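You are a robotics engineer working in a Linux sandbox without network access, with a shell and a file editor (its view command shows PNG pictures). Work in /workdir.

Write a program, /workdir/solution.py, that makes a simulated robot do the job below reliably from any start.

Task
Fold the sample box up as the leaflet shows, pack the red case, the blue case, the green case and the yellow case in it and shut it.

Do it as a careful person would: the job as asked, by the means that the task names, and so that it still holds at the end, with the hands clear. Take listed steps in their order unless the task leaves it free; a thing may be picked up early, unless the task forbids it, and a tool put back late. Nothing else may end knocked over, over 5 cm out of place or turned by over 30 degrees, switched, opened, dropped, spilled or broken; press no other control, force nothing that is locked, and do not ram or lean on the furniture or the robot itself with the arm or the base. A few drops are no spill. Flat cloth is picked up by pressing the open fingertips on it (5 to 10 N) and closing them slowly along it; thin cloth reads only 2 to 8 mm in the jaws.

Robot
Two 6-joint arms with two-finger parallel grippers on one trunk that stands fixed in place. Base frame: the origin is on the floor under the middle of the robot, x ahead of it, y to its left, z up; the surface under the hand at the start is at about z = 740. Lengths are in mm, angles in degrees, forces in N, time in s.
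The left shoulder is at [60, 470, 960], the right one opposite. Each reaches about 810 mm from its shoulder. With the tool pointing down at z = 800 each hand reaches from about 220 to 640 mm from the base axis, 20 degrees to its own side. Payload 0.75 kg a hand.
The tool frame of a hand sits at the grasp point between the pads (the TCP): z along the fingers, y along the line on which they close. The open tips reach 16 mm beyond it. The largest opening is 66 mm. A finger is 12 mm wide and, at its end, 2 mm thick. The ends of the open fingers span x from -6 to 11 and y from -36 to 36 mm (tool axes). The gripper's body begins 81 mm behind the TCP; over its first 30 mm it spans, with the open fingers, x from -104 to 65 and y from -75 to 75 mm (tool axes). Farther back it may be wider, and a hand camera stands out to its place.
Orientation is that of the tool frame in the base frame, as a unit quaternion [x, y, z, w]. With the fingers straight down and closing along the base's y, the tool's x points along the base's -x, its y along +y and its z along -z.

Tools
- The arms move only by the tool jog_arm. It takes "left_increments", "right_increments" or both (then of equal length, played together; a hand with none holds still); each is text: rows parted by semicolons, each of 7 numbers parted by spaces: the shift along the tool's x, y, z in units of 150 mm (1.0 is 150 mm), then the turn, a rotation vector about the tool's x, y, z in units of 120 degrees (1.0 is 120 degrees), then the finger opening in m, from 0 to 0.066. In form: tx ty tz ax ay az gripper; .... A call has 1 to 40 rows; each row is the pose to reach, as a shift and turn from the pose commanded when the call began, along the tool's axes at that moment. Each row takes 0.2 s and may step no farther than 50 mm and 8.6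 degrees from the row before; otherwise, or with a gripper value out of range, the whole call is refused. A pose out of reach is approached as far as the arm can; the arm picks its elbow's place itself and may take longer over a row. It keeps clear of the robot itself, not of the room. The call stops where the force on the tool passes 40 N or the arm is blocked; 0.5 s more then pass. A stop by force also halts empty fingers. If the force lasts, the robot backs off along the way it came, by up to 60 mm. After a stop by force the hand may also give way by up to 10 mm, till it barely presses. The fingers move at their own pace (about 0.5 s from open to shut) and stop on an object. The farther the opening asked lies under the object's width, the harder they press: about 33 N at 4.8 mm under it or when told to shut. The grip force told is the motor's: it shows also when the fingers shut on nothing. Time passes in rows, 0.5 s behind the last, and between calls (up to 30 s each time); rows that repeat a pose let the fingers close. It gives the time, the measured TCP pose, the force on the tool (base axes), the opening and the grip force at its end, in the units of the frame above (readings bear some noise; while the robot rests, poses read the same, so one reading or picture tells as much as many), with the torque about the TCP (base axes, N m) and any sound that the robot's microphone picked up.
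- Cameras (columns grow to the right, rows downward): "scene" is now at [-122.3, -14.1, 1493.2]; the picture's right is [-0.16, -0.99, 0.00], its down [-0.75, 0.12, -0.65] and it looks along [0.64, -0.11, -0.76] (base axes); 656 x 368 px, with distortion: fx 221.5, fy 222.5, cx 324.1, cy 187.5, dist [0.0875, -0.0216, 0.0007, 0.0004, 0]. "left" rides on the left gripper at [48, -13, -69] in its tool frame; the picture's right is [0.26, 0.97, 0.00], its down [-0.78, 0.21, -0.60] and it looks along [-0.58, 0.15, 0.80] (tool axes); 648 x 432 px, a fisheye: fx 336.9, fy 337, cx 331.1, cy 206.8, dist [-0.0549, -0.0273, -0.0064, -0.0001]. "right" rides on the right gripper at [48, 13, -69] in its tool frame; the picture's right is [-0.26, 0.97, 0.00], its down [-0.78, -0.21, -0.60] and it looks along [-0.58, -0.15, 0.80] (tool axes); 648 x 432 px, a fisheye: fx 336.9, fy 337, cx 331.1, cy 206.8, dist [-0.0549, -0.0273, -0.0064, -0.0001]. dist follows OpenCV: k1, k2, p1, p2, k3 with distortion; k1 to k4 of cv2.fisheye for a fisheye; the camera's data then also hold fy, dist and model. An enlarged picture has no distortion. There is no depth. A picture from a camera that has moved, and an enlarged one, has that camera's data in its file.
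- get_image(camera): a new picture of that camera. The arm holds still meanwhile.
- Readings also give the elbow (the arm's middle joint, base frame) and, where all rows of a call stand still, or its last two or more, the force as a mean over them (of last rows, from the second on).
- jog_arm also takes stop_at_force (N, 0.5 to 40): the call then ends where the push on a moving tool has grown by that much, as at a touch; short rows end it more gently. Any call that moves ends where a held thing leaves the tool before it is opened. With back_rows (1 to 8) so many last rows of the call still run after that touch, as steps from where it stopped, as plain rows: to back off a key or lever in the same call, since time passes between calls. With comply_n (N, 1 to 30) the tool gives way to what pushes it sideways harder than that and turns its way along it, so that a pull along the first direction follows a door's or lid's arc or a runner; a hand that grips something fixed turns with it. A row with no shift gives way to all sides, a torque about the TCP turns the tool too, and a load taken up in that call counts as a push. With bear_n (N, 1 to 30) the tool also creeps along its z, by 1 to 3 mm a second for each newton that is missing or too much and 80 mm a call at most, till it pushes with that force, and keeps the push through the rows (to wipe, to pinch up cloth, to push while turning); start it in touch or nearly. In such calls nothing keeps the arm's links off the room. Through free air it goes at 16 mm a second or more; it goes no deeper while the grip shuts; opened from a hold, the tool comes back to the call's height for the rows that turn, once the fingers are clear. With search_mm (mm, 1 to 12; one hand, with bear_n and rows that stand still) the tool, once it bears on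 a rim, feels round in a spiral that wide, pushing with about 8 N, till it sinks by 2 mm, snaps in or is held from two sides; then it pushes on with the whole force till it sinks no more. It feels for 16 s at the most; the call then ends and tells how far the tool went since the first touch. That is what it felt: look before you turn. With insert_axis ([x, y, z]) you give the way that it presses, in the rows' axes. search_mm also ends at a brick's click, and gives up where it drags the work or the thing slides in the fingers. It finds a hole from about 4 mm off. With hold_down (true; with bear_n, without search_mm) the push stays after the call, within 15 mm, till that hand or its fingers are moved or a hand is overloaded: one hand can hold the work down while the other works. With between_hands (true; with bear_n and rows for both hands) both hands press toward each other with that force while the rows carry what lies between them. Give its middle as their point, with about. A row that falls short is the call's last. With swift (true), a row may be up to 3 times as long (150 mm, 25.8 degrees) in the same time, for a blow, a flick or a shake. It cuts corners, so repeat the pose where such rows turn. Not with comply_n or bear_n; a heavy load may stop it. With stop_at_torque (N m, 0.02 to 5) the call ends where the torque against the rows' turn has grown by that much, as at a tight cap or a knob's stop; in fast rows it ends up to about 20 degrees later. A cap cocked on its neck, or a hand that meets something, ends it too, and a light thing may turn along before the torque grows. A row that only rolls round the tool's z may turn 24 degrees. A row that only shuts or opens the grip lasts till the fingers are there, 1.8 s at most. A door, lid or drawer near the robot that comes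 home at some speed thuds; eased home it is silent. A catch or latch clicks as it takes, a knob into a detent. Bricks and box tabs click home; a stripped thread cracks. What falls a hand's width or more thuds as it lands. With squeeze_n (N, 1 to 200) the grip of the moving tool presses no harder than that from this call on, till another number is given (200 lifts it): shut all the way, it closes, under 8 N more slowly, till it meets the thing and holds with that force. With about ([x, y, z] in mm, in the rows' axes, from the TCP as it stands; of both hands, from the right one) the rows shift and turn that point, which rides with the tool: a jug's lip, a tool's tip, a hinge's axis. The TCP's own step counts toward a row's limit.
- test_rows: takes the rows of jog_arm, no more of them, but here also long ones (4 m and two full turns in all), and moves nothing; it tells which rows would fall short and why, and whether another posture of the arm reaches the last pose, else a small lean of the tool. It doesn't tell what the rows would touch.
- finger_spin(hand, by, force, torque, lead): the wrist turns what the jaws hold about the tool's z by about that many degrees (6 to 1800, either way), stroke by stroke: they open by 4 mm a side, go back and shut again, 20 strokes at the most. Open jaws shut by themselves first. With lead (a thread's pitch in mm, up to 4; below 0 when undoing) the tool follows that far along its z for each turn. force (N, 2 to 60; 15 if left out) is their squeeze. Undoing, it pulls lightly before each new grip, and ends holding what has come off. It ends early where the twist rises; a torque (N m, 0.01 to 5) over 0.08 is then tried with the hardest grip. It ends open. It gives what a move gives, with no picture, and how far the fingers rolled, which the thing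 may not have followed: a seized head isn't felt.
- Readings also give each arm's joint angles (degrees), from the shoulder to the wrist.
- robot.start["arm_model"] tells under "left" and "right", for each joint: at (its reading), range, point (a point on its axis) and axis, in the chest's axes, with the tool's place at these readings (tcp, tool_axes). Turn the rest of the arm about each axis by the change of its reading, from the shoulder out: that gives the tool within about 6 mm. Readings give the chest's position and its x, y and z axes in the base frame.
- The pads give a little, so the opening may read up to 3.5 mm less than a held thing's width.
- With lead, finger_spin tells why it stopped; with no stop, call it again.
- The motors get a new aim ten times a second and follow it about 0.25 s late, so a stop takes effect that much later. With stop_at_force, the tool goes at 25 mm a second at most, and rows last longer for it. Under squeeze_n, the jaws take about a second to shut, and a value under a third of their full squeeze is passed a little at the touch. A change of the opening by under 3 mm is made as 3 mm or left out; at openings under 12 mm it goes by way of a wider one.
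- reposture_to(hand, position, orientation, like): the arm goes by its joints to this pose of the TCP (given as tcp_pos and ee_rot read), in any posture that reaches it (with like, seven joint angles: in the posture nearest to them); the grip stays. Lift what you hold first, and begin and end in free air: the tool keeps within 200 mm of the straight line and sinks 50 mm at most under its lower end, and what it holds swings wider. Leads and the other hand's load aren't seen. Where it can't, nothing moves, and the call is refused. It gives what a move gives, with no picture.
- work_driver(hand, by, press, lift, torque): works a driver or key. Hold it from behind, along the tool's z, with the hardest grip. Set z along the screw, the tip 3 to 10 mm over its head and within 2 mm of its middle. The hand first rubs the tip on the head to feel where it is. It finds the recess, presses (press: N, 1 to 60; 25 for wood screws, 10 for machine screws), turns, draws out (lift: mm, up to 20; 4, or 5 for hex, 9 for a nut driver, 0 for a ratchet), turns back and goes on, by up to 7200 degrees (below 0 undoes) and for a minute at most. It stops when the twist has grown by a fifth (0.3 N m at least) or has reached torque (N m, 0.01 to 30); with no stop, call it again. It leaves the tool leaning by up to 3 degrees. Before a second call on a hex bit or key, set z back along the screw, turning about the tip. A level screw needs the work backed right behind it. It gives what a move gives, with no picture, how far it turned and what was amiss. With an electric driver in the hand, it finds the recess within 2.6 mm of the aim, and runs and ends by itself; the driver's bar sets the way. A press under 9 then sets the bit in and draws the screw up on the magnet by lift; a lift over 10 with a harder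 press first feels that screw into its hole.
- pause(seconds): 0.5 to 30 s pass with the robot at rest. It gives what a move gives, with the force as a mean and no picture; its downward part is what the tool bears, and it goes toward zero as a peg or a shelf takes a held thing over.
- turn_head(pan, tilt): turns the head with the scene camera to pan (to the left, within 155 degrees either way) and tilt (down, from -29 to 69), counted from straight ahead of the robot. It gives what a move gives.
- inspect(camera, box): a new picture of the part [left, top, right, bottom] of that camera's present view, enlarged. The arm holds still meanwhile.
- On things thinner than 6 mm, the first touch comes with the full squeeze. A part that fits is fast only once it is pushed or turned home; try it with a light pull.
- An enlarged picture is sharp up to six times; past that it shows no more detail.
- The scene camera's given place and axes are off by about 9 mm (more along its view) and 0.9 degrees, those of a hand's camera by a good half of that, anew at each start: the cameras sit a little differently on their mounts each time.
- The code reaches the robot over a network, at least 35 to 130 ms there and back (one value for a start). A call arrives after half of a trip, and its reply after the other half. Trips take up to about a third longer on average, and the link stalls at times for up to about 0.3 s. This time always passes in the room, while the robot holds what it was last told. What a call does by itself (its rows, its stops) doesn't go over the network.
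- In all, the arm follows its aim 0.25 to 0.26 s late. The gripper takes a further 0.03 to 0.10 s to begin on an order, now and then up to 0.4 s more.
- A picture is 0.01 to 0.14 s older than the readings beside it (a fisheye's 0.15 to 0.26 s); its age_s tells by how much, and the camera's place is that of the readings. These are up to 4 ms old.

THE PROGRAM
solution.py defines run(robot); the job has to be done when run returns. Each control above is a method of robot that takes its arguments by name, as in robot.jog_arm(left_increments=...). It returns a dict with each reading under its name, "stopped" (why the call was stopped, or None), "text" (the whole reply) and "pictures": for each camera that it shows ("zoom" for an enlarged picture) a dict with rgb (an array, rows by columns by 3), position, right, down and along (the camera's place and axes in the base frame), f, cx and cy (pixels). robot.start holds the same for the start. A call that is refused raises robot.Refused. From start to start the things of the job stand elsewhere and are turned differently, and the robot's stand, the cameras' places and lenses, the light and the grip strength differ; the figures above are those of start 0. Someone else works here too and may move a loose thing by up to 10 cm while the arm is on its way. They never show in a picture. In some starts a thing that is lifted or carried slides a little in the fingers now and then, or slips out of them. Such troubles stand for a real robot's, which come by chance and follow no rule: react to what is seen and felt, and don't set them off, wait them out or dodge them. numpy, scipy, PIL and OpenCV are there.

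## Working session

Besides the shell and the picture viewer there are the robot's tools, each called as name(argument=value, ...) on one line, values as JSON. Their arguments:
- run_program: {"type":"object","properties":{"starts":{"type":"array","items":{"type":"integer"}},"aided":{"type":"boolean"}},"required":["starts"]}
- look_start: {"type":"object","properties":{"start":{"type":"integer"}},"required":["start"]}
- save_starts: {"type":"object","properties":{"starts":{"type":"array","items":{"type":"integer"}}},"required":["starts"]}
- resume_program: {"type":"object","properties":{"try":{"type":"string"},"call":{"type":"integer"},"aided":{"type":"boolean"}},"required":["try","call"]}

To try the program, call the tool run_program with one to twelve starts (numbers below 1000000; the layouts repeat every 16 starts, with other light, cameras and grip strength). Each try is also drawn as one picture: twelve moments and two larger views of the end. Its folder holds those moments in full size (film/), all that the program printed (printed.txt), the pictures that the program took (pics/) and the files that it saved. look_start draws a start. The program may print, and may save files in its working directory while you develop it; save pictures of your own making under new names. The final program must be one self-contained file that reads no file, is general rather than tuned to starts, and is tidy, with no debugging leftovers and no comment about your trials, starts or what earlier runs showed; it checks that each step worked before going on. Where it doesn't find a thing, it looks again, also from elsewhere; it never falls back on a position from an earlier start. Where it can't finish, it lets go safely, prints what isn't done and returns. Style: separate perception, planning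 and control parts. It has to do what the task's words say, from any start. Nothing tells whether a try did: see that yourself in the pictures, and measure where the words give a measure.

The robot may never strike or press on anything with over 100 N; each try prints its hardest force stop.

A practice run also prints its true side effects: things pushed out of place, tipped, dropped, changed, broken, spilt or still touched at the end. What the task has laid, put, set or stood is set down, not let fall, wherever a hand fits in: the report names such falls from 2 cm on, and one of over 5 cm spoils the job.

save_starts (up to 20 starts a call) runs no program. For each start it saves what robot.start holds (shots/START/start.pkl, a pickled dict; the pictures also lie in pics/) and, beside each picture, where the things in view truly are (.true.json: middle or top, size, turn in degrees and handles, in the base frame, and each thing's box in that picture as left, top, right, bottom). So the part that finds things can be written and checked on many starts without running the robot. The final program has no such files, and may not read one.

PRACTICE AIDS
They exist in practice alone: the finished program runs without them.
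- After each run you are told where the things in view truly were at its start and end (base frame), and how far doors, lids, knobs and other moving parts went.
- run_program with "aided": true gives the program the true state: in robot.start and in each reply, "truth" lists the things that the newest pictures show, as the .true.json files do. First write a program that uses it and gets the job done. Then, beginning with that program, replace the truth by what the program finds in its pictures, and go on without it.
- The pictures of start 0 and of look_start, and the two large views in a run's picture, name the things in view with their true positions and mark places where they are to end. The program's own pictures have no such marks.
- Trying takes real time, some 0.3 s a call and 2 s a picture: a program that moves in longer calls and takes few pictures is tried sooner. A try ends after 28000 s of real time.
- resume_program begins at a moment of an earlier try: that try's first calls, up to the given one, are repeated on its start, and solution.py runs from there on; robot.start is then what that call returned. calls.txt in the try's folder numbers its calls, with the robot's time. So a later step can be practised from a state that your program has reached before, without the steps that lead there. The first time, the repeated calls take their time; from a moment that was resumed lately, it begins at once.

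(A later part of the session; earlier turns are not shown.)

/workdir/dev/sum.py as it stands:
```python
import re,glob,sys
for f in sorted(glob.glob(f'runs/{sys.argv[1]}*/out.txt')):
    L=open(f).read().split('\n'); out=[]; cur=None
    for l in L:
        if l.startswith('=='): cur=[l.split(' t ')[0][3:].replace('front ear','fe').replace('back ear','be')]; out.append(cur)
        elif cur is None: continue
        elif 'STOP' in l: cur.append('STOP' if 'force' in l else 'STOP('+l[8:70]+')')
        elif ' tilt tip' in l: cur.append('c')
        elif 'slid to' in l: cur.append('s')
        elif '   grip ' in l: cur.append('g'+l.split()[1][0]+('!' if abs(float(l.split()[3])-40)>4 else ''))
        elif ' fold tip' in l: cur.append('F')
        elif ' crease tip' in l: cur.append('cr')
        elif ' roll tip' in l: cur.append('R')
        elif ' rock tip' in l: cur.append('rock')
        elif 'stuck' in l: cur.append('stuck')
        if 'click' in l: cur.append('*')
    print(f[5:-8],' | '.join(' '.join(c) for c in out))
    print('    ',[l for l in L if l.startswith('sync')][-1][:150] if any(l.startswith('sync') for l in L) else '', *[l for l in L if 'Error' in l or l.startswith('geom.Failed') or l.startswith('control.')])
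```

run_program(starts=[64,65,66,67,68,69,70,71], aided=true)

```text
start 64: the program ran to its end; ended at 1712 s after 1063 calls; force stops 0; side effects: none; picture: runs/124_start64/film.png
truly, at the start (base frame, mm): sample box middle [300.0, 25.0, 741.0], turned 32.0 degrees; red case middle [375.0, -298.0, 749.0], turned -1.0 degrees; sample box inside top [299.0, 26.0, 743.0], turned 32.0 degrees; blue case middle [406.0, -189.0, 749.0], turned 119.0 degrees; green case middle [337.0, 344.0, 749.0], turned 80.0 degrees; yellow case middle [562.0, 287.0, 749.0], turned -151.0 degrees; sample box right back ear middle [344.0, 169.0, 741.0], turned to 0.0 degrees (shut 90.0, open 0.0); sample box right side middle [397.0, 86.0, 741.0], turned to 0.0 degrees (shut 90.0, open 0.0); sample box right lid wing middle [283.0, 246.0, 741.0], turned to 0.0 degrees (shut 90.0, open 0.0); sample box back wall middle [247.0, 109.0, 741.0], turned to -0.0 degrees (shut 90.0, open 0.0); sample box lid middle [197.0, 188.0, 741.0], turned to -0.0 degrees (shut 90.0, open 0.0); sample box left front ear middle [258.0, -122.0, 741.0], turned to -0.0 degrees (shut 90.0, open 0.0); sample box front wall middle [353.0, -59.0, 741.0], turned to -0.0 degrees (shut 90.0, open 0.0); sample box left side middle [204.0, -36.0, 741.0], turned to 0.0 degrees (shut 90.0, open 0.0); sample box right front ear middle [451.0, 0.0, 741.0], turned to -0.0 degrees (shut 90.0, open 0.0); sample box wall top middle [367.0, -81.0, 741.0], turned to -0.0 degrees (shut 90.0, open 0.0)
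truly, at the end (base frame, mm): yellow case middle [366.0, -17.0, 752.0], turned 98.0 degrees; sample box wall top middle [420.0, -108.0, 787.0], turned to 89.4 degrees (shut 90.0, open 0.0); sample box front wall middle [421.0, -112.0, 764.0], turned to 89.3 degrees (shut 90.0, open 0.0); sample box inner wall middle [420.0, -105.0, 764.0], turned to 89.7 degrees (shut 90.0, open 0.0); notebook middle [666.0, 540.0, 774.0], turned -95.0 degrees; sample box left side middle [319.0, -50.0, 764.0], turned to 89.4 degrees (shut 90.0, open 0.0); sample box left lid wing middle [324.0, -44.0, 768.0], turned to 94.0 degrees (shut 90.0, open 0.0)
truly, parts that move: sample box right back ear turns from 90 (shut) to 0 (open) degrees: 0 at the start, -18.4 to 152.5 on the way, 89.4 at the end; sample box right side turns from 90 (shut) to 0 (open) degrees: 0 at the start, -0.1 to 144.4 on the way, 89.7 at the end; sample box right lid wing turns from 90 (shut) to 0 (open) degrees: 0 at the start, 0 to 172 on the way, 101 at the end; sample box back wall turns from 90 (shut) to 0 (open) degrees: -0 at the start, -0.4 to 90.6 on the way, 87.3 at the end; sample box lid turns from 90 (shut) to 0 (open) degrees: -0 at the start, -0.8 to 94.1 on the way, 94.1 at the end; sample box left front ear turns from 90 (shut) to 0 (open) degrees: -0 at the start, -30.8 to 141.9 on the way, 89.6 at the end; sample box front wall turns from 90 (shut) to 0 (open) degrees: -0 at the start, -0.2 to 90.6 on the way, 89.3 at the end; sample box left side turns from 90 (shut) to 0 (open) degrees: 0 at the start, 0 to 147.3 on the way, 89.4 at the end

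start 65: the program ran to its end; ended at 1640 s after 1056 calls; force stops 0; side effects: none; picture: runs/124_start65/film.png
truly, at the start (base frame, mm): sample box middle [341.0, -53.0, 741.0], turned -37.0 degrees; red case middle [380.0, -303.0, 749.0], turned -148.0 degrees; sample box inside top [342.0, -51.0, 743.0], turned -37.0 degrees; blue case middle [480.0, -312.0, 749.0], turned 79.0 degrees; green case middle [369.0, 307.0, 749.0], turned 86.0 degrees; yellow case middle [473.0, 311.0, 749.0], turned 93.0 degrees; sample box front wall middle [281.0, -132.0, 741.0], turned to -0.0 degrees (shut 90.0, open 0.0); sample box wall top middle [266.0, -153.0, 741.0], turned to -0.0 degrees (shut 90.0, open 0.0); sample box right front ear middle [371.0, -203.0, 741.0], turned to -0.0 degrees (shut 90.0, open 0.0); sample box inner wall middle [251.0, -173.0, 741.0], turned to 0.0 degrees (shut 90.0, open 0.0); sample box right side middle [432.0, -121.0, 741.0], turned to 0.0 degrees (shut 90.0, open 0.0); sample box left back ear middle [309.0, 95.0, 741.0], turned to 0.0 degrees (shut 90.0, open 0.0); sample box left front ear middle [189.0, -66.0, 741.0], turned to -0.0 degrees (shut 90.0, open 0.0); sample box left side middle [249.0, 16.0, 741.0], turned to 0.0 degrees (shut 90.0, open 0.0); sample box left lid wing middle [375.0, 167.0, 741.0], turned to 0.0 degrees (shut 90.0, open 0.0); sample box back wall middle [400.0, 27.0, 741.0], turned to -0.0 degrees (shut 90.0, open 0.0)
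truly, at the end (base frame, mm): sample box middle [360.0, -17.0, 741.0], turned -11.0 degrees; red case middle [391.0, -50.0, 752.0], turned 168.0 degrees; blue case middle [301.0, -28.0, 752.0], turned 76.0 degrees; green case middle [404.0, 9.0, 752.0], turned 81.0 degrees; yellow case middle [327.0, 23.0, 752.0], turned 80.0 degrees; sample box wall top middle [346.0, -89.0, 787.0], turned to 88.2 degrees (shut 90.0, open 0.0); sample box front wall middle [346.0, -93.0, 764.0], turned to 89.3 degrees (shut 90.0, open 0.0); sample box inner wall middle [347.0, -86.0, 765.0], turned to 90.9 degrees (shut 90.0, open 0.0); sample box lid flap middle [348.0, -81.0, 764.0], turned to 85.2 degrees (shut 90.0, open 0.0); sample box left back ear middle [310.0, 68.0, 764.0], turned to 89.4 degrees (shut 90.0, open 0.0); notebook middle [666.0, 540.0, 774.0], turned -95.0 degrees; sample box back wall middle [375.0, 59.0, 764.0], turned to 87.4 degrees (shut 90.0, open 0.0)
truly, parts that move: sample box front wall turns from 90 (shut) to 0 (open) degrees: -0 at the start, -0.2 to 90.6 on the way, 89.3 at the end; sample box wall top turns from 90 (shut) to 0 (open) degrees: -0 at the start, -0 to 97.8 on the way, 88.2 at the end; sample box right front ear turns from 90 (shut) to 0 (open) degrees: -0 at the start, -16.8 to 139.2 on the way, 89.6 at the end; sample box inner wall turns from 90 (shut) to 0 (open) degrees: 0 at the start, 0 to 110.5 on the way, 90.9 at the end; sample box right side turns from 90 (shut) to 0 (open) degrees: 0 at the start, 0 to 143.9 on the way, 89.5 at the end; sample box left back ear turns from 90 (shut) to 0 (open) degrees: 0 at the start, -28 to 153.1 on the way, 89.4 at the end; sample box left front ear turns from 90 (shut) to 0 (open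) degrees: -0 at the start, -28.1 to 136.8 on the way, 89.6 at the end; sample box left side turns from 90 (shut) to 0 (open) degrees: 0 at the start, -0.1 to 146.7 on the way, 89.7 at the end

start 66: the program ran to its end; ended at 1892 s after 1155 calls; force stops 6, the hardest at 43 N; side effects: none; picture: runs/124_start66/film.png
truly, at the start (base frame, mm): sample box middle [483.0, -17.0, 741.0], turned 19.0 degrees; red case middle [450.0, -264.0, 749.0], turned 104.0 degrees; sample box inside top [483.0, -15.0, 743.0], turned 19.0 degrees; blue case middle [598.0, -248.0, 749.0], turned -10.0 degrees; green case middle [405.0, 351.0, 749.0], turned 118.0 degrees; yellow case middle [551.0, 347.0, 749.0], turned -27.0 degrees; sample box left front ear middle [409.0, -150.0, 741.0], turned to -0.0 degrees (shut 90.0, open 0.0); sample box left side middle [375.0, -54.0, 741.0], turned to 0.0 degrees (shut 90.0, open 0.0); sample box front wall middle [516.0, -111.0, 741.0], turned to -0.0 degrees (shut 90.0, open 0.0); sample box wall top middle [524.0, -135.0, 741.0], turned to -0.0 degrees (shut 90.0, open 0.0); sample box inner wall middle [533.0, -159.0, 741.0], turned to 0.0 degrees (shut 90.0, open 0.0); sample box left back ear middle [343.0, 39.0, 741.0], turned to 0.0 degrees (shut 90.0, open 0.0); sample box left lid wing middle [321.0, 134.0, 741.0], turned to 0.0 degrees (shut 90.0, open 0.0); sample box back wall middle [451.0, 77.0, 741.0], turned to -0.0 degrees (shut 90.0, open 0.0); sample box lid middle [420.0, 166.0, 741.0], turned to 0.0 degrees (shut 90.0, open 0.0); sample box lid flap middle [390.0, 250.0, 741.0], turned to 0.0 degrees (shut 90.0, open 0.0)
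truly, at the end (base frame, mm): yellow case middle [336.0, 22.0, 752.0], turned -91.0 degrees; sample box wall top middle [376.0, -81.0, 787.0], turned to 87.1 degrees (shut 90.0, open 0.0); sample box front wall middle [376.0, -85.0, 764.0], turned to 89.3 degrees (shut 90.0, open 0.0); sample box back wall middle [379.0, 70.0, 764.0], turned to 87.3 degrees (shut 90.0, open 0.0); sample box inner wall middle [376.0, -77.0, 765.0], turned to 91.9 degrees (shut 90.0, open 0.0); sample box lid flap middle [376.0, -73.0, 767.0], turned to 86.3 degrees (shut 90.0, open 0.0)
truly, parts that move: sample box left front ear turns from 90 (shut) to 0 (open) degrees: -0 at the start, -21.8 to 141.3 on the way, 89.6 at the end; sample box left side turns from 90 (shut) to 0 (open) degrees: 0 at the start, 0 to 145.8 on the way, 89.1 at the end; sample box front wall turns from 90 (shut) to 0 (open) degrees: -0 at the start, -0.2 to 90.7 on the way, 89.3 at the end; sample box wall top turns from 90 (shut) to 0 (open) degrees: -0 at the start, -0 to 89.8 on the way, 87.1 at the end; sample box inner wall turns from 90 (shut) to 0 (open) degrees: 0 at the start, 0 to 117.6 on the way, 91.9 at the end; sample box left back ear turns from 90 (shut) to 0 (open) degrees: 0 at the start, -22.2 to 157.6 on the way, 89.4 at the end; sample box left lid wing turns from 90 (shut) to 0 (open) degrees: 0 at the start, 0 to 159.3 on the way, 93.9 at the end; sample box back wall turns from 90 (shut) to 0 (open) degrees: -0 at the start, -0.1 to 90.6 on the way, 87.3 at the end

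start 67: the program ran to its end; ended at 1418 s after 876 calls; force stops 0; side effects: none; picture: runs/124_start67/film.png
truly, at the start (base frame, mm): sample box middle [318.0, -70.0, 741.0], turned 12.0 degrees; red case middle [396.0, -299.0, 749.0], turned 48.0 degrees; sample box inside top [317.0, -68.0, 743.0], turned 12.0 degrees; blue case middle [315.0, -323.0, 749.0], turned -133.0 degrees; green case middle [308.0, 295.0, 749.0], turned 113.0 degrees; yellow case middle [446.0, 325.0, 749.0], turned 104.0 degrees; sample box inner wall middle [350.0, -217.0, 741.0], turned to 0.0 degrees (shut 90.0, open 0.0); sample box wall top middle [345.0, -192.0, 741.0], turned to -0.0 degrees (shut 90.0, open 0.0); sample box front wall middle [339.0, -167.0, 741.0], turned to -0.0 degrees (shut 90.0, open 0.0); sample box right front ear middle [451.0, -144.0, 741.0], turned to -0.0 degrees (shut 90.0, open 0.0); sample box lid middle [276.0, 119.0, 741.0], turned to 0.0 degrees (shut 90.0, open 0.0); sample box back wall middle [296.0, 27.0, 741.0], turned to -0.0 degrees (shut 90.0, open 0.0); sample box left front ear middle [228.0, -194.0, 741.0], turned to -0.0 degrees (shut 90.0, open 0.0); sample box left lid wing middle [174.0, 99.0, 741.0], turned to 0.0 degrees (shut 90.0, open 0.0); sample box lid flap middle [257.0, 207.0, 741.0], turned to 0.0 degrees (shut 90.0, open 0.0); sample box right lid wing middle [377.0, 144.0, 741.0], turned to 0.0 degrees (shut 90.0, open 0.0)
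truly, at the end (base frame, mm): yellow case middle [319.0, -47.0, 752.0], turned 96.0 degrees; sample box wall top middle [367.0, -147.0, 787.0], turned to 88.7 degrees (shut 90.0, open 0.0); sample box front wall middle [367.0, -150.0, 764.0], turned to 89.3 degrees (shut 90.0, open 0.0); sample box inner wall middle [367.0, -143.0, 765.0], turned to 90.4 degrees (shut 90.0, open 0.0); sample box lid flap middle [366.0, -138.0, 766.0], turned to 85.9 degrees (shut 90.0, open 0.0); sample box left side middle [270.0, -82.0, 764.0], turned to 91.3 degrees (shut 90.0, open 0.0); sample box left lid wing middle [274.0, -77.0, 768.0], turned to 93.6 degrees (shut 90.0, open 0.0); sample box lid middle [359.0, -66.0, 785.0], turned to 93.7 degrees (shut 90.0, open 0.0); notebook middle [666.0, 540.0, 774.0], turned -95.0 degrees
truly, parts that move: sample box inner wall turns from 90 (shut) to 0 (open) degrees: 0 at the start, -0.1 to 111.2 on the way, 90.4 at the end; sample box wall top turns from 90 (shut) to 0 (open) degrees: -0 at the start, -0 to 97.5 on the way, 88.7 at the end; sample box front wall turns from 90 (shut) to 0 (open) degrees: -0 at the start, -0.2 to 90.6 on the way, 89.3 at the end; sample box right front ear turns from 90 (shut) to 0 (open) degrees: -0 at the start, -22.2 to 139.1 on the way, 89.6 at the end; sample box lid turns from 90 (shut) to 0 (open) degrees: 0 at the start, -0.9 to 93.7 on the way, 93.7 at the end; sample box back wall turns from 90 (shut) to 0 (open) degrees: -0 at the start, -0.3 to 90.6 on the way, 87.3 at the end; sample box left front ear turns from 90 (shut) to 0 (open) degrees: -0 at the start, -24.6 to 140.4 on the way, 89.6 at the end; sample box left lid wing turns from 90 (shut) to 0 (open) degrees: 0 at the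 start, 0 to 158.9 on the way, 93.6 at the end

start 68: the program ran to its end; ended at 1479 s after 885 calls; force stops 1, the hardest at 42 N; side effects: none; picture: runs/124_start68/film.png
truly, at the start (base frame, mm): sample box middle [324.0, -94.0, 741.0], turned 2.0 degrees; red case middle [442.0, -327.0, 749.0], turned -116.0 degrees; sample box inside top [324.0, -93.0, 743.0], turned 2.0 degrees; blue case middle [300.0, -313.0, 749.0], turned -54.0 degrees; green case middle [313.0, 262.0, 749.0], turned 141.0 degrees; yellow case middle [575.0, 270.0, 749.0], turned 176.0 degrees; sample box lid middle [319.0, 99.0, 741.0], turned to 0.0 degrees (shut 90.0, open 0.0); sample box wall top middle [328.0, -219.0, 741.0], turned to -0.0 degrees (shut 90.0, open 0.0); sample box front wall middle [327.0, -193.0, 741.0], turned to -0.0 degrees (shut 90.0, open 0.0); sample box left lid wing middle [215.0, 99.0, 741.0], turned to 0.0 degrees (shut 90.0, open 0.0); sample box inner wall middle [328.0, -245.0, 741.0], turned to 0.0 degrees (shut 90.0, open 0.0); sample box back wall middle [322.0, 5.0, 741.0], turned to -0.0 degrees (shut 90.0, open 0.0); sample box left back ear middle [208.0, 1.0, 741.0], turned to 0.0 degrees (shut 90.0, open 0.0); sample box right front ear middle [441.0, -193.0, 741.0], turned to -0.0 degrees (shut 90.0, open 0.0); sample box lid flap middle [317.0, 188.0, 741.0], turned to 0.0 degrees (shut 90.0, open 0.0); sample box right lid wing middle [423.0, 105.0, 741.0], turned to 0.0 degrees (shut 90.0, open 0.0)
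truly, at the end (base frame, mm): sample box middle [378.0, -19.0, 741.0], turned -1.0 degrees; red case middle [416.0, -48.0, 752.0], turned -92.0 degrees; sample box inside top [378.0, -17.0, 743.0], turned -1.0 degrees; blue case middle [338.0, -48.0, 752.0], turned -92.0 degrees; green case middle [416.0, 13.0, 752.0], turned 178.0 degrees; yellow case middle [342.0, 11.0, 752.0], turned 179.0 degrees; sample box wall top middle [376.0, -92.0, 787.0], turned to 89.1 degrees (shut 90.0, open 0.0); sample box front wall middle [376.0, -96.0, 764.0], turned to 89.3 degrees (shut 90.0, open 0.0); sample box inner wall middle [376.0, -89.0, 764.0], turned to 90.0 degrees (shut 90.0, open 0.0); sample box lid flap middle [377.0, -84.0, 766.0], turned to 86.6 degrees (shut 90.0, open 0.0); sample box left back ear middle [313.0, 56.0, 764.0], turned to 89.4 degrees (shut 90.0, open 0.0); sample box back wall middle [379.0, 59.0, 764.0], turned to 87.8 degrees (shut 90.0, open 0.0); notebook middle [666.0, 540.0, 774.0], turned -95.0 degrees
truly, parts that move: sample box lid turns from 90 (shut) to 0 (open) degrees: 0 at the start, -0.9 to 93.2 on the way, 93.2 at the end; sample box wall top turns from 90 (shut) to 0 (open) degrees: -0 at the start, -0 to 97.9 on the way, 89.1 at the end; sample box front wall turns from 90 (shut) to 0 (open) degrees: -0 at the start, -0.2 to 90.6 on the way, 89.3 at the end; sample box left lid wing turns from 90 (shut) to 0 (open) degrees: 0 at the start, 0 to 160.8 on the way, 94.6 at the end; sample box inner wall turns from 90 (shut) to 0 (open) degrees: 0 at the start, 0 to 110.1 on the way, 90 at the end; sample box back wall turns from 90 (shut) to 0 (open) degrees: -0 at the start, -0.6 to 90.6 on the way, 87.8 at the end; sample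 box left back ear turns from 90 (shut) to 0 (open) degrees: 0 at the start, -23.8 to 155.5 on the way, 89.4 at the end; sample box right front ear turns from 90 (shut) to 0 (open) degrees: -0 at the start, -22.4 to 138.5 on the way, 89.6 at the end

start 69: the program ran to its end; ended at 1492 s after 875 calls; force stops 0; side effects: none; picture: runs/124_start69/film.png
truly, at the start (base frame, mm): sample box middle [351.0, -157.0, 741.0], turned 32.0 degrees; red case middle [304.0, -405.0, 749.0], turned 62.0 degrees; sample box inside top [350.0, -155.0, 743.0], turned 32.0 degrees; blue case middle [624.0, -335.0, 749.0], turned 89.0 degrees; green case middle [291.0, 227.0, 749.0], turned -54.0 degrees; yellow case middle [491.0, 348.0, 749.0], turned -16.0 degrees; sample box inner wall middle [431.0, -284.0, 741.0], turned to 0.0 degrees (shut 90.0, open 0.0); sample box wall top middle [417.0, -263.0, 741.0], turned to -0.0 degrees (shut 90.0, open 0.0); sample box lid middle [249.0, 7.0, 741.0], turned to -0.0 degrees (shut 90.0, open 0.0); sample box right lid wing middle [336.0, 65.0, 741.0], turned to 0.0 degrees (shut 90.0, open 0.0); sample box left front ear middle [308.0, -303.0, 741.0], turned to -0.0 degrees (shut 90.0, open 0.0); sample box front wall middle [404.0, -241.0, 741.0], turned to -0.0 degrees (shut 90.0, open 0.0); sample box lid flap middle [202.0, 83.0, 741.0], turned to 0.0 degrees (shut 90.0, open 0.0); sample box back wall middle [299.0, -72.0, 741.0], turned to -0.0 degrees (shut 90.0, open 0.0); sample box right back ear middle [396.0, -13.0, 741.0], turned to 0.0 degrees (shut 90.0, open 0.0); sample box left lid wing middle [159.0, -45.0, 741.0], turned to 0.0 degrees (shut 90.0, open 0.0)
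truly, at the end (base frame, mm): sample box middle [418.0, -110.0, 741.0], turned 11.0 degrees; red case middle [460.0, -121.0, 752.0], turned 102.0 degrees; sample box inside top [418.0, -109.0, 743.0], turned 11.0 degrees; blue case middle [384.0, -139.0, 752.0], turned 97.0 degrees; green case middle [449.0, -72.0, 752.0], turned 11.0 degrees; yellow case middle [377.0, -86.0, 752.0], turned -169.0 degrees; sample box wall top middle [432.0, -182.0, 787.0], turned to 89.6 degrees (shut 90.0, open 0.0); sample box front wall middle [433.0, -186.0, 764.0], turned to 89.3 degrees (shut 90.0, open 0.0); sample box inner wall middle [431.0, -179.0, 764.0], turned to 89.5 degrees (shut 90.0, open 0.0); sample box lid flap middle [430.0, -174.0, 768.0], turned to 86.6 degrees (shut 90.0, open 0.0); sample box left side middle [328.0, -128.0, 764.0], turned to 89.2 degrees (shut 90.0, open 0.0); sample box left lid wing middle [334.0, -122.0, 769.0], turned to 96.6 degrees (shut 90.0, open 0.0); sample box lid middle [416.0, -103.0, 786.0], turned to 93.0 degrees (shut 90.0, open 0.0); sample box left back ear middle [338.0, -51.0, 764.0], turned to 89.3 degrees (shut 90.0, open 0.0)
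truly, parts that move: sample box inner wall turns from 90 (shut) to 0 (open) degrees: 0 at the start, -0.1 to 110.6 on the way, 89.5 at the end; sample box wall top turns from 90 (shut) to 0 (open) degrees: -0 at the start, -0 to 97.2 on the way, 89.6 at the end; sample box lid turns from 90 (shut) to 0 (open) degrees: -0 at the start, -0.8 to 93 on the way, 93 at the end; sample box right lid wing turns from 90 (shut) to 0 (open) degrees: 0 at the start, 0 to 172 on the way, 101.4 at the end; sample box left front ear turns from 90 (shut) to 0 (open) degrees: -0 at the start, -17.7 to 138.6 on the way, 89.6 at the end; sample box front wall turns from 90 (shut) to 0 (open) degrees: -0 at the start, -0.2 to 90.6 on the way, 89.3 at the end; sample box lid flap turns from 90 (shut) to 0 (open) degrees: 0 at the start, 0 to 118.6 on the way, 86.6 at the end; sample box back wall turns from 90 (shut) to 0 (open) degrees: -0 at the start, -0.7 to 90.6 on the way, 87.2 at the end

start 70: the program ran to its end; ended at 1479 s after 877 calls; force stops 0; side effects: none; picture: runs/124_start70/film.png
truly, at the start (base frame, mm): sample box middle [411.0, -74.0, 741.0], turned 29.0 degrees; red case middle [455.0, -388.0, 749.0], turned 10.0 degrees; sample box inside top [410.0, -72.0, 743.0], turned 29.0 degrees; blue case middle [613.0, -345.0, 749.0], turned -150.0 degrees; green case middle [548.0, 344.0, 749.0], turned -155.0 degrees; yellow case middle [569.0, 172.0, 749.0], turned -6.0 degrees; sample box left front ear middle [362.0, -218.0, 741.0], turned to -0.0 degrees (shut 90.0, open 0.0); sample box lid middle [316.0, 95.0, 741.0], turned to -0.0 degrees (shut 90.0, open 0.0); sample box back wall middle [362.0, 13.0, 741.0], turned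 to -0.0 degrees (shut 90.0, open 0.0); sample box left side middle [312.0, -130.0, 741.0], turned to 0.0 degrees (shut 90.0, open 0.0); sample box front wall middle [460.0, -160.0, 741.0], turned to -0.0 degrees (shut 90.0, open 0.0); sample box right lid wing middle [405.0, 148.0, 741.0], turned to 0.0 degrees (shut 90.0, open 0.0); sample box wall top middle [472.0, -183.0, 741.0], turned to -0.0 degrees (shut 90.0, open 0.0); sample box right back ear middle [462.0, 68.0, 741.0], turned to 0.0 degrees (shut 90.0, open 0.0); sample box inner wall middle [485.0, -205.0, 741.0], turned to 0.0 degrees (shut 90.0, open 0.0); sample box left lid wing middle [224.0, 46.0, 741.0], turned to 0.0 degrees (shut 90.0, open 0.0)
truly, at the end (base frame, mm): sample box middle [414.0, -59.0, 741.0], turned 8.0 degrees; green case middle [445.0, -23.0, 752.0], turned -172.0 degrees; yellow case middle [370.0, -32.0, 752.0], turned -82.0 degrees; sample box wall top middle [424.0, -132.0, 787.0], turned to 89.1 degrees (shut 90.0, open 0.0); sample box front wall middle [425.0, -135.0, 764.0], turned to 89.3 degrees (shut 90.0, open 0.0); sample box inner wall middle [424.0, -128.0, 764.0], turned to 90.0 degrees (shut 90.0, open 0.0); sample box lid flap middle [423.0, -124.0, 767.0], turned to 86.3 degrees (shut 90.0, open 0.0); sample box left side middle [323.0, -72.0, 764.0], turned to 89.3 degrees (shut 90.0, open 0.0); sample box left lid wing middle [329.0, -67.0, 769.0], turned to 94.7 degrees (shut 90.0, open 0.0); sample box lid middle [413.0, -52.0, 786.0], turned to 93.3 degrees (shut 90.0, open 0.0)
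truly, parts that move: sample box left front ear turns from 90 (shut) to 0 (open) degrees: -0 at the start, -24.1 to 138.9 on the way, 89.6 at the end; sample box lid turns from 90 (shut) to 0 (open) degrees: -0 at the start, -0.9 to 93.3 on the way, 93.3 at the end; sample box back wall turns from 90 (shut) to 0 (open) degrees: -0 at the start, -0.2 to 90.6 on the way, 87.3 at the end; sample box left side turns from 90 (shut) to 0 (open) degrees: 0 at the start, 0 to 146.6 on the way, 89.3 at the end; sample box front wall turns from 90 (shut) to 0 (open) degrees: -0 at the start, -0.2 to 90.6 on the way, 89.3 at the end; sample box right lid wing turns from 90 (shut) to 0 (open) degrees: 0 at the start, 0 to 172 on the way, 101.4 at the end; sample box wall top turns from 90 (shut) to 0 (open) degrees: -0 at the start, -0 to 97 on the way, 89.1 at the end; sample box right back ear turns from 90 (shut) to 0 (open) degrees: 0 at the start, -27.9 to 155.6 on the way, 89.4 at the end

start 71: the program ran to its end; ended at 1992 s after 1148 calls; force stops 0; side effects: none; picture: runs/124_start71/film.png
truly, at the start (base frame, mm): sample box middle [441.0, -74.0, 741.0], turned 2.0 degrees; red case middle [447.0, -301.0, 749.0], turned 25.0 degrees; sample box inside top [441.0, -72.0, 743.0], turned 2.0 degrees; blue case middle [640.0, -215.0, 749.0], turned 4.0 degrees; green case middle [548.0, 286.0, 749.0], turned 66.0 degrees; yellow case middle [316.0, 267.0, 749.0], turned -51.0 degrees; sample box lid flap middle [433.0, 209.0, 741.0], turned to 0.0 degrees (shut 90.0, open 0.0); sample box lid middle [435.0, 119.0, 741.0], turned to 0.0 degrees (shut 90.0, open 0.0); sample box left lid wing middle [331.0, 119.0, 741.0], turned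 to 0.0 degrees (shut 90.0, open 0.0); sample box left front ear middle [330.0, -179.0, 741.0], turned to -0.0 degrees (shut 90.0, open 0.0); sample box wall top middle [444.0, -199.0, 741.0], turned to -0.0 degrees (shut 90.0, open 0.0); sample box front wall middle [444.0, -173.0, 741.0], turned to -0.0 degrees (shut 90.0, open 0.0); sample box inner wall middle [445.0, -225.0, 741.0], turned to 0.0 degrees (shut 90.0, open 0.0); sample box back wall middle [438.0, 25.0, 741.0], turned to -0.0 degrees (shut 90.0, open 0.0); sample box left side middle [327.0, -77.0, 741.0], turned to 0.0 degrees (shut 90.0, open 0.0); sample box left back ear middle [324.0, 21.0, 741.0], turned to 0.0 degrees (shut 90.0, open 0.0)
truly, at the end (base frame, mm): yellow case middle [331.0, -11.0, 752.0], turned -3.0 degrees; sample box wall top middle [367.0, -118.0, 787.0], turned to 81.1 degrees (shut 90.0, open 0.0); sample box front wall middle [367.0, -121.0, 764.0], turned to 89.4 degrees (shut 90.0, open 0.0); sample box inner wall middle [367.0, -114.0, 765.0], turned to 97.9 degrees (shut 90.0, open 0.0); sample box lid flap middle [367.0, -110.0, 766.0], turned to 86.6 degrees (shut 90.0, open 0.0)
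truly, parts that move: sample box lid flap turns from 90 (shut) to 0 (open) degrees: 0 at the start, -0.1 to 117.8 on the way, 86.6 at the end; sample box lid turns from 90 (shut) to 0 (open) degrees: 0 at the start, -1 to 93.1 on the way, 93.1 at the end; sample box left lid wing turns from 90 (shut) to 0 (open) degrees: 0 at the start, 0 to 159.2 on the way, 93.9 at the end; sample box left front ear turns from 90 (shut) to 0 (open) degrees: -0 at the start, -29.3 to 138.9 on the way, 89.6 at the end; sample box wall top turns from 90 (shut) to 0 (open) degrees: -0 at the start, -0 to 81.7 on the way, 81.1 at the end; sample box front wall turns from 90 (shut) to 0 (open) degrees: -0 at the start, -0.2 to 90.6 on the way, 89.4 at the end; sample box inner wall turns from 90 (shut) to 0 (open) degrees: 0 at the start, -0.1 to 118.5 on the way, 97.9 at the end; sample box back wall turns from 90 (shut) to 0 (open) degrees: -0 at the start, -0.4 to 90.6 on the way, 87.6 at the end
```

```bash
cd /workdir; python3 dev/sum.py 124; sed -n '/== front t/,/CHECKPOINT front call/p' runs/124_start71/out.txt | cut -c1-170
```

```text
124_start64 side+ c F | side- gb s c F | be+ F | be- F | fe+ s s s s s s s F | fe- F | front c gr cr R * | red gr | blue gb | green gg | yellow gy | checking the cases | wing- s c s F | wing+ c F | flap c F | checking the cases again | lid F F
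     sync 1063 [414. -34.   9.] err [ 0.8  1.  -0.6]  back:89/87 lid:94/94 top:102/89 inner:86/90 flap:69/86
124_start65 side+ c F | side- s s s c F | be+ gg s gy s F | be- F | fe+ F | fe- s F | front c cr R rock rock * | red gr | blue gb | green gg | yellow gy | checking the cases | wing- c c F | wing+ s s c F | flap c F | checking the cases again | lid F F
     sync 1056 [357. -15. -11.] err [ 0.2  0.  -0.1]  top:100/88 back:88/87 flap:87/85 lid:94/94
124_start66 side+ STOP(a pose was out of reach) s s s c F | side- s c c F | be+ s F | be- F | fe+ F | fe- F | front c cr R rock rock * | red gr | blue gb | green gg | yellow gy | checking the cases | wing- s STOP STOP STOP STOP STOP c F | wing+ c F | flap STOP c F | checking the cases again | lid F F
     sync 1155 [383.  -2.  -1.] err [-0.4 -0.6 -0. ]  fe-:82/90 inner:84/92 back:88/87 lid:93/93 flap:87/86
124_start67 side+ c F | side- s c F | be+ s F | be- s F | fe+ F | fe- F | front c gr cr R rock * | red gr | blue gb | green gg | yellow gy! gy | checking the cases | wing- c F | wing+ s c F | flap c F | checking the cases again | lid F F
     sync 876 [364. -66.   6.] err [-0.1 -0.5  0.1]  inner:86/90 lid:94/94 back:88/87 fe-:101/90 flap:69/86
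124_start68 side+ STOP F | side- s c F | be+ gg s s F | be- F | fe+ F | fe- F | front c gr cr R rock rock * | red gr | blue gb | green gg | yellow gy | checking the cases | wing- s c F | wing+ c F | flap c F | checking the cases again gy | lid F F
     sync 885 [387. -18.  -1.] err [ 1.6 -0.8  0.4]  lid:95/93 top:97/89 wing-:89/95 back:88/88 flap:61/87
124_start69 side+ c F | side- s c F | be+ gg s F | be- s F | fe+ F | fe- F | front c cr R * | red gr! gr | blue gb | green gg | yellow gy | checking the cases | wing- s c s F | wing+ c F | flap c F | checking the cases again | lid F F
     sync 875 [ 414. -108.   11.] err [ 0.6 -1.4 -0.1]  top:98/90 lid:93/93 fe-:85/90 flap:85/87 back:88/87 wing-:112/97
124_start70 side+ s s c F | side- c F | be+ s F | be- s F | fe+ F | fe- F | front c cr R * | red gr | blue gb | green gg | yellow gy | checking the cases | wing- s c F | wing+ c F | flap c F | checking the cases again | lid F F
     sync 877 [418. -58.   8.] err [ 0.4 -0.2  0. ]  lid:92/93 back:89/87 wing-:99/95 flap:83/86
124_start71 side+ s c F | side- s c F | be+ gy s F | be- s F | fe+ F | fe- F | front c cr R rock rock R rock rock R rock rock R rock rock R rock rock R rock rock R rock rock * | red gr STOP(stopped in row 1 (right hand): the held thing left the tool; t) gr | blue gb! gb gb | green gg | yellow gy | checking the cases | wing- s c F | wing+ c F | flap c F | checking the cases again | lid F F
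     sync 1148 [369. -46.  -2.] err [-0.8 -0.6  0.2]  flap:120/87 lid:92/93 back:88/88
== front t 651.5
   r touch tip [25.6 -3.2  0.6] off [ 2.6 -3.2 -0.8] F [ 3.8 -1.  10. ] w 66.1 0.0  
   r draw tip [25.2 -2.4  0.1] off [12.3 -2.4 -1.4] F [14.3 -6.9 16.9] w 66.1 0.2  
   r draw tip [24.2 -2.2  0.2] off [11.3 -2.2 -1.3] F [11.9 -5.5 13.1] w 66.1 0.0  
   r draw tip [20.8 -1.6  0.3] off [ 7.9 -1.6 -1.2] F [11.8 -3.9 10.9] w 66.1 0.3  
   r draw tip [17.7 -1.3  0.5] off [ 4.8 -1.3 -0.9] F [11.3 -1.9 12.7] w 66.1 0.0  
   r draw tip [17.3 -1.1  0.5] off [ 4.4 -1.1 -0.9] F [11.5 -4.6 12.5] w 66.1 0.6  
   r draw tip [16.8 -1.   0.7] off [ 3.8 -1.  -0.7] F [12.9 -3.7 12.3] w 66.1 0.1  
   r draw tip [12.5 -1.3  0.8] off [-0.4 -1.3 -0.6] F [10.5 -3.9 17.5] w 66.1 0.1  
   r press tip [16.3 -1.6  0.4] off [ 0.4 -1.6 -1. ] F [-2.1  3.4 23. ] w 65.2 0.1  
   r lift tip [17.3 -1.9  8.5] off [-0.4 -1.9 -0.7] F [ 7.5 -3.9 27. ] w 57.2 12.5  
   r tilt tip [11.9 -1.7 17. ] off [ 0.5 -1.7  0.6] F [ 5.2 -4.8 30.3] w 54.0 8.8  
   r leave tip [23.8  2.6 16.4] off [2.  2.6 0.8] F [-1.2  1.9 -0.5] w 65.7 0.0  
sync 410 [357. -46.  -2.] err [-0.5 -1.2  0. ]  fe-:82/81 top:6/5 front:0/-0 inner:6/8 side-:80/80 fe+:81/80 side+:81/80
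   l reach tip [10.  -1.1  8.8] off [ 0.2 -1.1  1.4] F [-3.1  2.2  0.6] w 36.4 0.1  
   l pinch tip [-2.1 -0.5  6.6] off [-2.  -0.5  0.1] F [ 2.2 -3.   1. ] w 2.2 13.9  
   l press tip [-1.9 -0.1  6.1] off [-1.8 -0.1  2.2] F [-0.8  0.2 18.5] w 2.2 14.3  
   r stand tip [-0.7 -0.5 55.5] off [-1.  -0.5  0.1] F [ 2.9 -2.3  2.1] w 36.4 0.0  
   r crease tip [-6.4 -0.9 35.9] off [ 0.4 -0.9 -1.3] F [-0.3  1.4 13.5] w 24.1 10.0  
   r back tip [43.   0.2 54.8] off [ 1.   0.2 -0.4] F [-0.5  1.1 -1.5] w 38.9 0.0  
   l leave tip [ 5.2  1.8 54.6] off [ 3.3  1.8 -0.3] F [-0.2 -0.8 -1.9] w 20.2 0.1  
sync 443 [356. -43.  -3.] err [-0.2 -0.1  0.4]  fe-:85/84 top:61/44 front:48/47 inner:11/30 side-:86/87 fe+:83/83 side+:86/86
   l reach tip [10.1 -0.4  8.2] off [ 0.3 -0.4  0.8] F [-2.   0.9  1.9] w 35.8 0.0  
   l pinch tip [-1.7 -0.3  5.6] off [-1.5 -0.3 -0.9] F [ 1.5 -1.2  0.1] w 2.2 14.3  
   l press tip [-2.   0.2  4.7] off [-1.9  0.2  0.8] F [ 0.7 -1.9 19.9] w 2.3 14.1  
   r stand tip [-12.7  -1.4  35.8] off [ 0.7 -1.4 -2.9] F [ 2.8 -1.4  2.3] w 50.8 0.5  
   r roll tip [-12.3  -1.1  16.3] off [-2.1 -1.1  2.5] F [ 5.1 -2.6  8.2] w 27.9 4.2  
   r swing tip [-7.6 -0.7 14.7] off [-2.7 -0.7  0.5] F [-2.9  0.6 -1.9] w 16.7 15.2  
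   r pinch tip [-4.8 -0.8 15.8] off [-0.6 -0.8 -0.2] F [-2.1  3.  -2.6] w 8.3 23.5  
   r drag tip [-4.7 -1.5  9.5] off [-0.5 -1.5 -2.5] F [-2.8  3.8 14.5] w 8.8 10.9  
   r rock tip [-3.3 -4.2 13.8] off [ 0.9 -4.2 -2.2] F [ 7.3 -6.4  5.4] w 12.8 23.3  
   r rock tip [-3.5 -3.4 13.6] off [ 0.7 -3.4 -2.4] F [ 6.5 -4.7  3.8] w 12.4 23.3  
   r leave tip [-4.7  0.8 62.6] off [-0.5  0.8  0.6] F [-0.2 -0.4 -1.4] w 28.4 0.0  
   l leave tip [ 2.3  0.3 54.2] off [ 0.5  0.3 -0.7] F [ 0.2  0.5 -2. ] w 20.2 0.0  
sync 479 [350. -39.  -3.] err [ 1.4 -0.8  0.4]  fe-:88/85 top:53/45 front:52/52 inner:57/65 side-:86/87 fe+:85/84 side+:86/86
   l reach tip [ 9.1 -0.4  8.5] off [-0.7 -0.4  1.1] F [-1.7  2.4  0.8] w 35.8 0.1  
   l pinch tip [-0.9 -0.2  7.5] off [-0.8 -0.2  1.1] F [-1.1  1.3 -0.2] w 2.3 14.4  
   l press tip [-0.9  0.3  6.8] off [-0.8  0.3  2.9] F [-0.1  0.1 19.3] w 2.2 14.2  
   r stand tip [-11.9  -1.2  32.5] off [ 1.5 -1.2 -2.4] F [ 5.2 -1.   2.2] w 34.7 1.2  
   r roll tip [-11.9  -1.6  12.9] off [-1.7 -1.6 -0.8] F [ 2.3 -0.6  2.5] w 26.8 0.9  
   r swing tip [-4.3 -1.3 12.9] off [ 0.5 -1.3 -1.4] F [-1.1  0.  -1.7] w 11.2 3.3  
   r pinch tip [-4.4 -1.1 14.5] off [-0.2 -1.1 -1.5] F [-4.3  2.7 -4.2] w 8.3 22.2  
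   r drag tip [-4.3 -1.2 10.6] off [-0.1 -1.2 -1.4] F [-2.9  1.6 14.9] w 8.6 9.8  
   r rock tip [-2.5 -2.8 15. ] off [ 1.7 -2.8 -1. ] F [ 7.1 -5.7  6.9] w 12.4 22.7  
   r rock tip [-2.9 -2.1 15.9] off [ 1.3 -2.1 -0.1] F [ 6.9 -4.8  6.7] w 12.4 23.0  
   r leave tip [-4.7  0.1 63.1] off [-0.5  0.1  1.1] F [ 0.8  0.2 -0.7] w 27.7 0.1  
   l leave tip [ 3.4  1.5 52.7] off [ 1.5  1.5 -2.2] F [-0.3  0.7 -1.7] w 20.2 0.0  
sync 514 [349. -34.  -3.] err [ 0.7 -0.3  0.6]  fe-:86/85 top:49/45 front:51/52 inner:66/69 side-:86/87 fe+:85/84 side+:86/86
   l reach tip [11.7  0.1  8.1] off [1.8 0.1 0.7] F [-1.6  2.3  0.8] w 36.2 0.0  
   l pinch tip [-1.5 -1.   6.6] off [-1.3 -1.   0.1] F [ 1.8 -1.  -0.1] w 2.2 14.1  
   l press tip [-1.8 -0.3  5.5] off [-1.7 -0.3  1.6] F [-1.   0.4 19.4] w 2.2 14.4  
   r stand tip [-10.8  -1.2  32.2] off [ 2.1 -1.2 -2.2] F [ 3.6 -0.8  3.1] w 33.1 1.1  
   r roll tip [-11.1  -1.3  13.7] off [-0.9 -1.3 -0. ] F [ 2.8 -2.1  2.3] w 25.9 0.7  
   ( stopped in row 11 (right hand): the held thing left the tool; the commanded pose is now the measured one )
   r swing tip [-3.4 -0.6 14.1] off [ 1.4 -0.6 -0.2] F [-3.2  1.2 -0.1] w 11.3 2.5  
   r pinch tip [-4.  -0.9 14.6] off [ 0.2 -0.9 -1.4] F [-5.1  3.2 -2.6] w 8.3 22.6  
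   r drag tip [-4.  -1.5  9.2] off [ 0.2 -1.5 -2.8] F [-2.9  3.4 14.5] w 8.8 10.8  
   r rock tip [-2.2 -3.4 14.6] off [ 2.  -3.4 -1.4] F [ 7.5 -4.9  6.1] w 12.6 22.9  
   r rock tip [-2.9 -3.8 13.9] off [ 1.3 -3.8 -2.1] F [ 6.7 -4.2  5.1] w 12.6 22.8  
   r leave tip [-3.7  0.1 62.1] off [0.5 0.1 0.1] F [ 0.3  0.2 -0.9] w 27.9 0.0  
   l leave tip [ 2.9  1.6 56.2] off [1.1 1.6 1.3] F [-0.2 -0.4 -1.7] w 20.2 0.0  
sync 553 [343. -31.  -3.] err [1.  0.7 0.6]  fe-:87/85 top:49/45 front:51/52 inner:66/70 side-:86/87 fe+:85/84 side+:86/86
   l reach tip [ 8.2 -0.4  6.4] off [-1.6 -0.4 -1. ] F [-1.7  1.1  0.8] w 35.8 0.1  
   l pinch tip [-1.7 -1.   9. ] off [-1.6 -1.   2.5] F [ 0.3 -2.1  0.9] w 2.2 15.5  
   l press tip [-1.6 -1.2  8.1] off [-1.5 -1.2  4.2] F [-2.4 -0.3 21. ] w 2.2 15.8  
   r stand tip [-11.5  -1.2  32.4] off [ 1.4 -1.2 -2. ] F [ 4.2 -1.2  1.9] w 33.8 1.0  
   r roll tip [-11.5  -1.4  13.1] off [-1.3 -1.4 -0.6] F [ 3.7 -0.9  3.1] w 26.5 1.9  
   r swing tip [-3.6 -1.4 12.8] off [ 1.2 -1.4 -1.5] F [-2.2  1.  -2.9] w 11.0 2.1  
   r pinch tip [-4.1 -1.4 14.3] off [ 0.1 -1.4 -1.7] F [-4.   2.2 -4.1] w 8.3 22.6  
   r drag tip [-3.9 -1.3 10.2] off [ 0.3 -1.3 -1.8] F [-2.8  0.4 14.6] w 8.8 9.9  
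   r rock tip [-2.9 -2.9 14.8] off [ 1.3 -2.9 -1.2] F [ 7.1 -3.7  4.8] w 12.4 23.4  
   r rock tip [-3.2 -3.  14.2] off [ 1.  -3.  -1.8] F [ 6.2 -3.8  3.9] w 12.4 23.0  
   r leave tip [-5.2  0.2 61.8] off [-1.   0.2 -0.2] F [ 0.2 -1.  -1.6] w 28.3 0.0  
   l leave tip [ 4.6  2.8 57.9] off [2.8 2.8 2.9] F [ 0.3 -0.2 -1.5] w 20.2 0.0  
sync 588 [343. -29.  -3.] err [-0.4  0.3  0.6]  fe-:88/85 top:48/45 front:51/52 inner:68/70 side-:87/87 fe+:85/84 side+:86/86
   l reach tip [9.  0.4 6.5] off [-0.8  0.4 -0.9] F [-1.5  2.4  1.3] w 36.2 0.1  
   l pinch tip [-1.1 -0.9  8.6] off [-1.  -0.9  2.1] F [ 2.9 -1.8  0.6] w 2.3 13.9  
   l press tip [-1.3 -0.4  7.4] off [-1.2 -0.4  3.5] F [-1.2  0.5 20.3] w 2.3 13.9  
   r stand tip [-10.4  -0.9  32.9] off [ 2.4 -0.9 -1.4] F [ 3.4 -1.5  1.9] w 33.3 1.2  
   r roll tip [-10.8  -1.7  13.4] off [-0.6 -1.7 -0.3] F [ 3.8 -1.4  3.7] w 25.7 1.5  
   r swing tip [-3.6 -1.6 12.7] off [ 1.3 -1.6 -1.5] F [-2.5  1.3 -2.4] w 10.6 3.1  
   r pinch tip [-3.6 -1.3 14.3] off [ 0.6 -1.3 -1.7] F [-4.1  1.7 -0.9] w 8.3 23.4  
   r drag tip [-3.7 -1.3 10.1] off [ 0.5 -1.3 -1.9] F [-2.9  1.1 13.9] w 8.8 10.0  
   r rock tip [-1.8 -2.6 16.1] off [ 2.4 -2.6  0.1] F [ 7.5 -5.8  8.5] w 12.4 23.0  
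   r rock tip [-1.9 -2.1 15.9] off [ 2.3 -2.1 -0.1] F [ 6.8 -3.9  5. ] w 12.4 23.2  
   r leave tip [-2.9  2.3 62.2] off [1.3 2.3 0.2] F [-0.5 -0.7 -1.3] w 27.5 0.0  
   l leave tip [ 2.6  1.1 56.8] off [0.7 1.1 1.9] F [ 0.   0.  -1.6] w 20.2 0.1  
sync 619 [341. -27.  -3.] err [-0.2  0.5 -0.1]  fe-:87/85 top:48/45 front:51/52 inner:68/70 side-:86/87 fe+:85/84 side+:86/86
   l reach tip [ 9.5 -0.   6.2] off [-0.3 -0.  -1.1] F [-2.2  2.   0.8] w 35.8 0.1  
   l pinch tip [-0.3 -0.7  8.1] off [-0.2 -0.7  1.6] F [ 1.2 -1.   0.4] w 2.3 14.0  
   l press tip [-0.2 -0.2  7.1] off [-0.1 -0.2  3.2] F [-0.4  0.3 20.7] w 2.3 14.1  
   r stand tip [-11.3  -0.1  32. ] off [ 1.4 -0.1 -2.4] F [ 4.  -2.2  2.8] w 33.5 1.2  
   r roll tip [-11.3  -1.1  13.1] off [-1.1 -1.1 -0.6] F [ 3.9 -1.   2.8] w 26.3 1.4  
   ( stopped in row 11 (right hand): the held thing left the tool; the commanded pose is now the measured one )
   r swing tip [-2.8 -0.3 14. ] off [ 2.  -0.3 -0.3] F [-1.9  1.2 -2.5] w 11.2 2.0  
   r pinch tip [-3.2 -0.2 14. ] off [ 1.  -0.2 -2. ] F [-3.2  3.1 -3. ] w 8.3 18.2  
   r drag tip [-3.2 -0.2  9.4] off [ 1.  -0.2 -2.6] F [-3.4  1.2 13.9] w 8.8 11.2  
   r rock tip [-1.7 -2.2 15.2] off [ 2.5 -2.2 -0.8] F [ 9.5 -5.7  6.9] w 12.4 23.2  
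   r rock tip [-1.9 -2.  14.3] off [ 2.3 -2.  -1.7] F [ 8.2 -4.4  4.7] w 12.8 23.1  
   r leave tip [-3.4  2.4 64.4] off [0.8 2.4 2.4] F [-0.2  0.3 -1.2] w 28.1 0.0  
   l leave tip [ 4.  -0.2 55.9] off [ 2.1 -0.2  1. ] F [-0.   0.3 -0.5] w 20.2 0.1  
sync 652 [339. -25.  -2.] err [1.3 0.9 0. ]  fe-:88/85 top:51/45 front:50/52 inner:65/70 side-:86/87 fe+:86/84 side+:86/86
   l reach tip [10.4 -1.1  6.5] off [ 0.6 -1.1 -0.9] F [-2.3  2.8  0.9] w 35.6 0.1  
   l pinch tip [-1.8  0.4  7. ] off [-1.7  0.4  0.5] F [ 2.5 -2.4 -0.1] w 2.2 13.9  
   l press tip [-1.7  0.6  4.8] off [-1.6  0.6  0.9] F [-0.5  0.7 19.8] w 2.3 14.3  
   r stand tip [-11.6   0.1  31. ] off [ 1.3  0.1 -3.1] F [ 4.7 -1.3  2.5] w 33.5 1.2  
   r roll tip [-10.9  -1.5  12.5] off [-0.7 -1.5 -1.3] F [ 3.1 -1.3  2.5] w 25.6 0.8  
   ( stopped in row 11 (right hand): the held thing left the tool; the commanded pose is now the measured one )
   r swing tip [-2.9 -0.9 13. ] off [ 1.9 -0.9 -1.3] F [-1.   2.  -0.4] w 11.2 1.7  
   r pinch tip [-3.5 -1.  13.6] off [ 0.7 -1.  -2.4] F [-2.8  2.2 -2. ] w 8.3 18.4  
   r drag tip [-3.2 -1.2  8.7] off [ 1.  -1.2 -3.3] F [-4.1  2.  14. ] w 8.8 10.8  
   r rock tip [-1.3 -4.9 14. ] off [ 2.9 -4.9 -2. ] F [ 8.3 -6.8  7.2] w 12.8 22.9  
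   r rock tip [-1.2 -1.6 14.5] off [ 3.  -1.6 -1.5] F [ 6.6 -4.2  5. ] w 12.6 23.1  
   r leave tip [-4.4 -0.8 61.4] off [-0.2 -0.8 -0.6] F [-0.3  0.3 -0.6] w 27.5 0.1  
   l leave tip [ 4.4 -0.3 56.4] off [ 2.5 -0.3  1.4] F [ 0.1 -0.6 -0.6] w 20.2 0.0  
sync 684 [333. -26.  -3.] err [ 0.  -0.5  0.6]  fe-:86/90 top:82/75 front:90/90 inner:96/103 side-:89/89 fe+:86/90 side+:91/92
   r press tip [ -2.4 -74.8  47.4] off [-2.4 -2.7 -0.5] F [-0.3 -0.6 24.7] w 20.2 0.0 click, click 
   r leave tip [  0.1 -70.7  76.2] off [0.1 1.4 3.3] F [ 0.9  0.3 -1.6] w 20.3 0.0  
sync 702 [333. -26.  -3.] err [ 0.4 -1.5  0.6]  fe-:86/90 top:84/82 front:90/89 inner:94/97 side-:89/89 fe+:86/90 side+:89/89
CHECKPOINT front call 702
```

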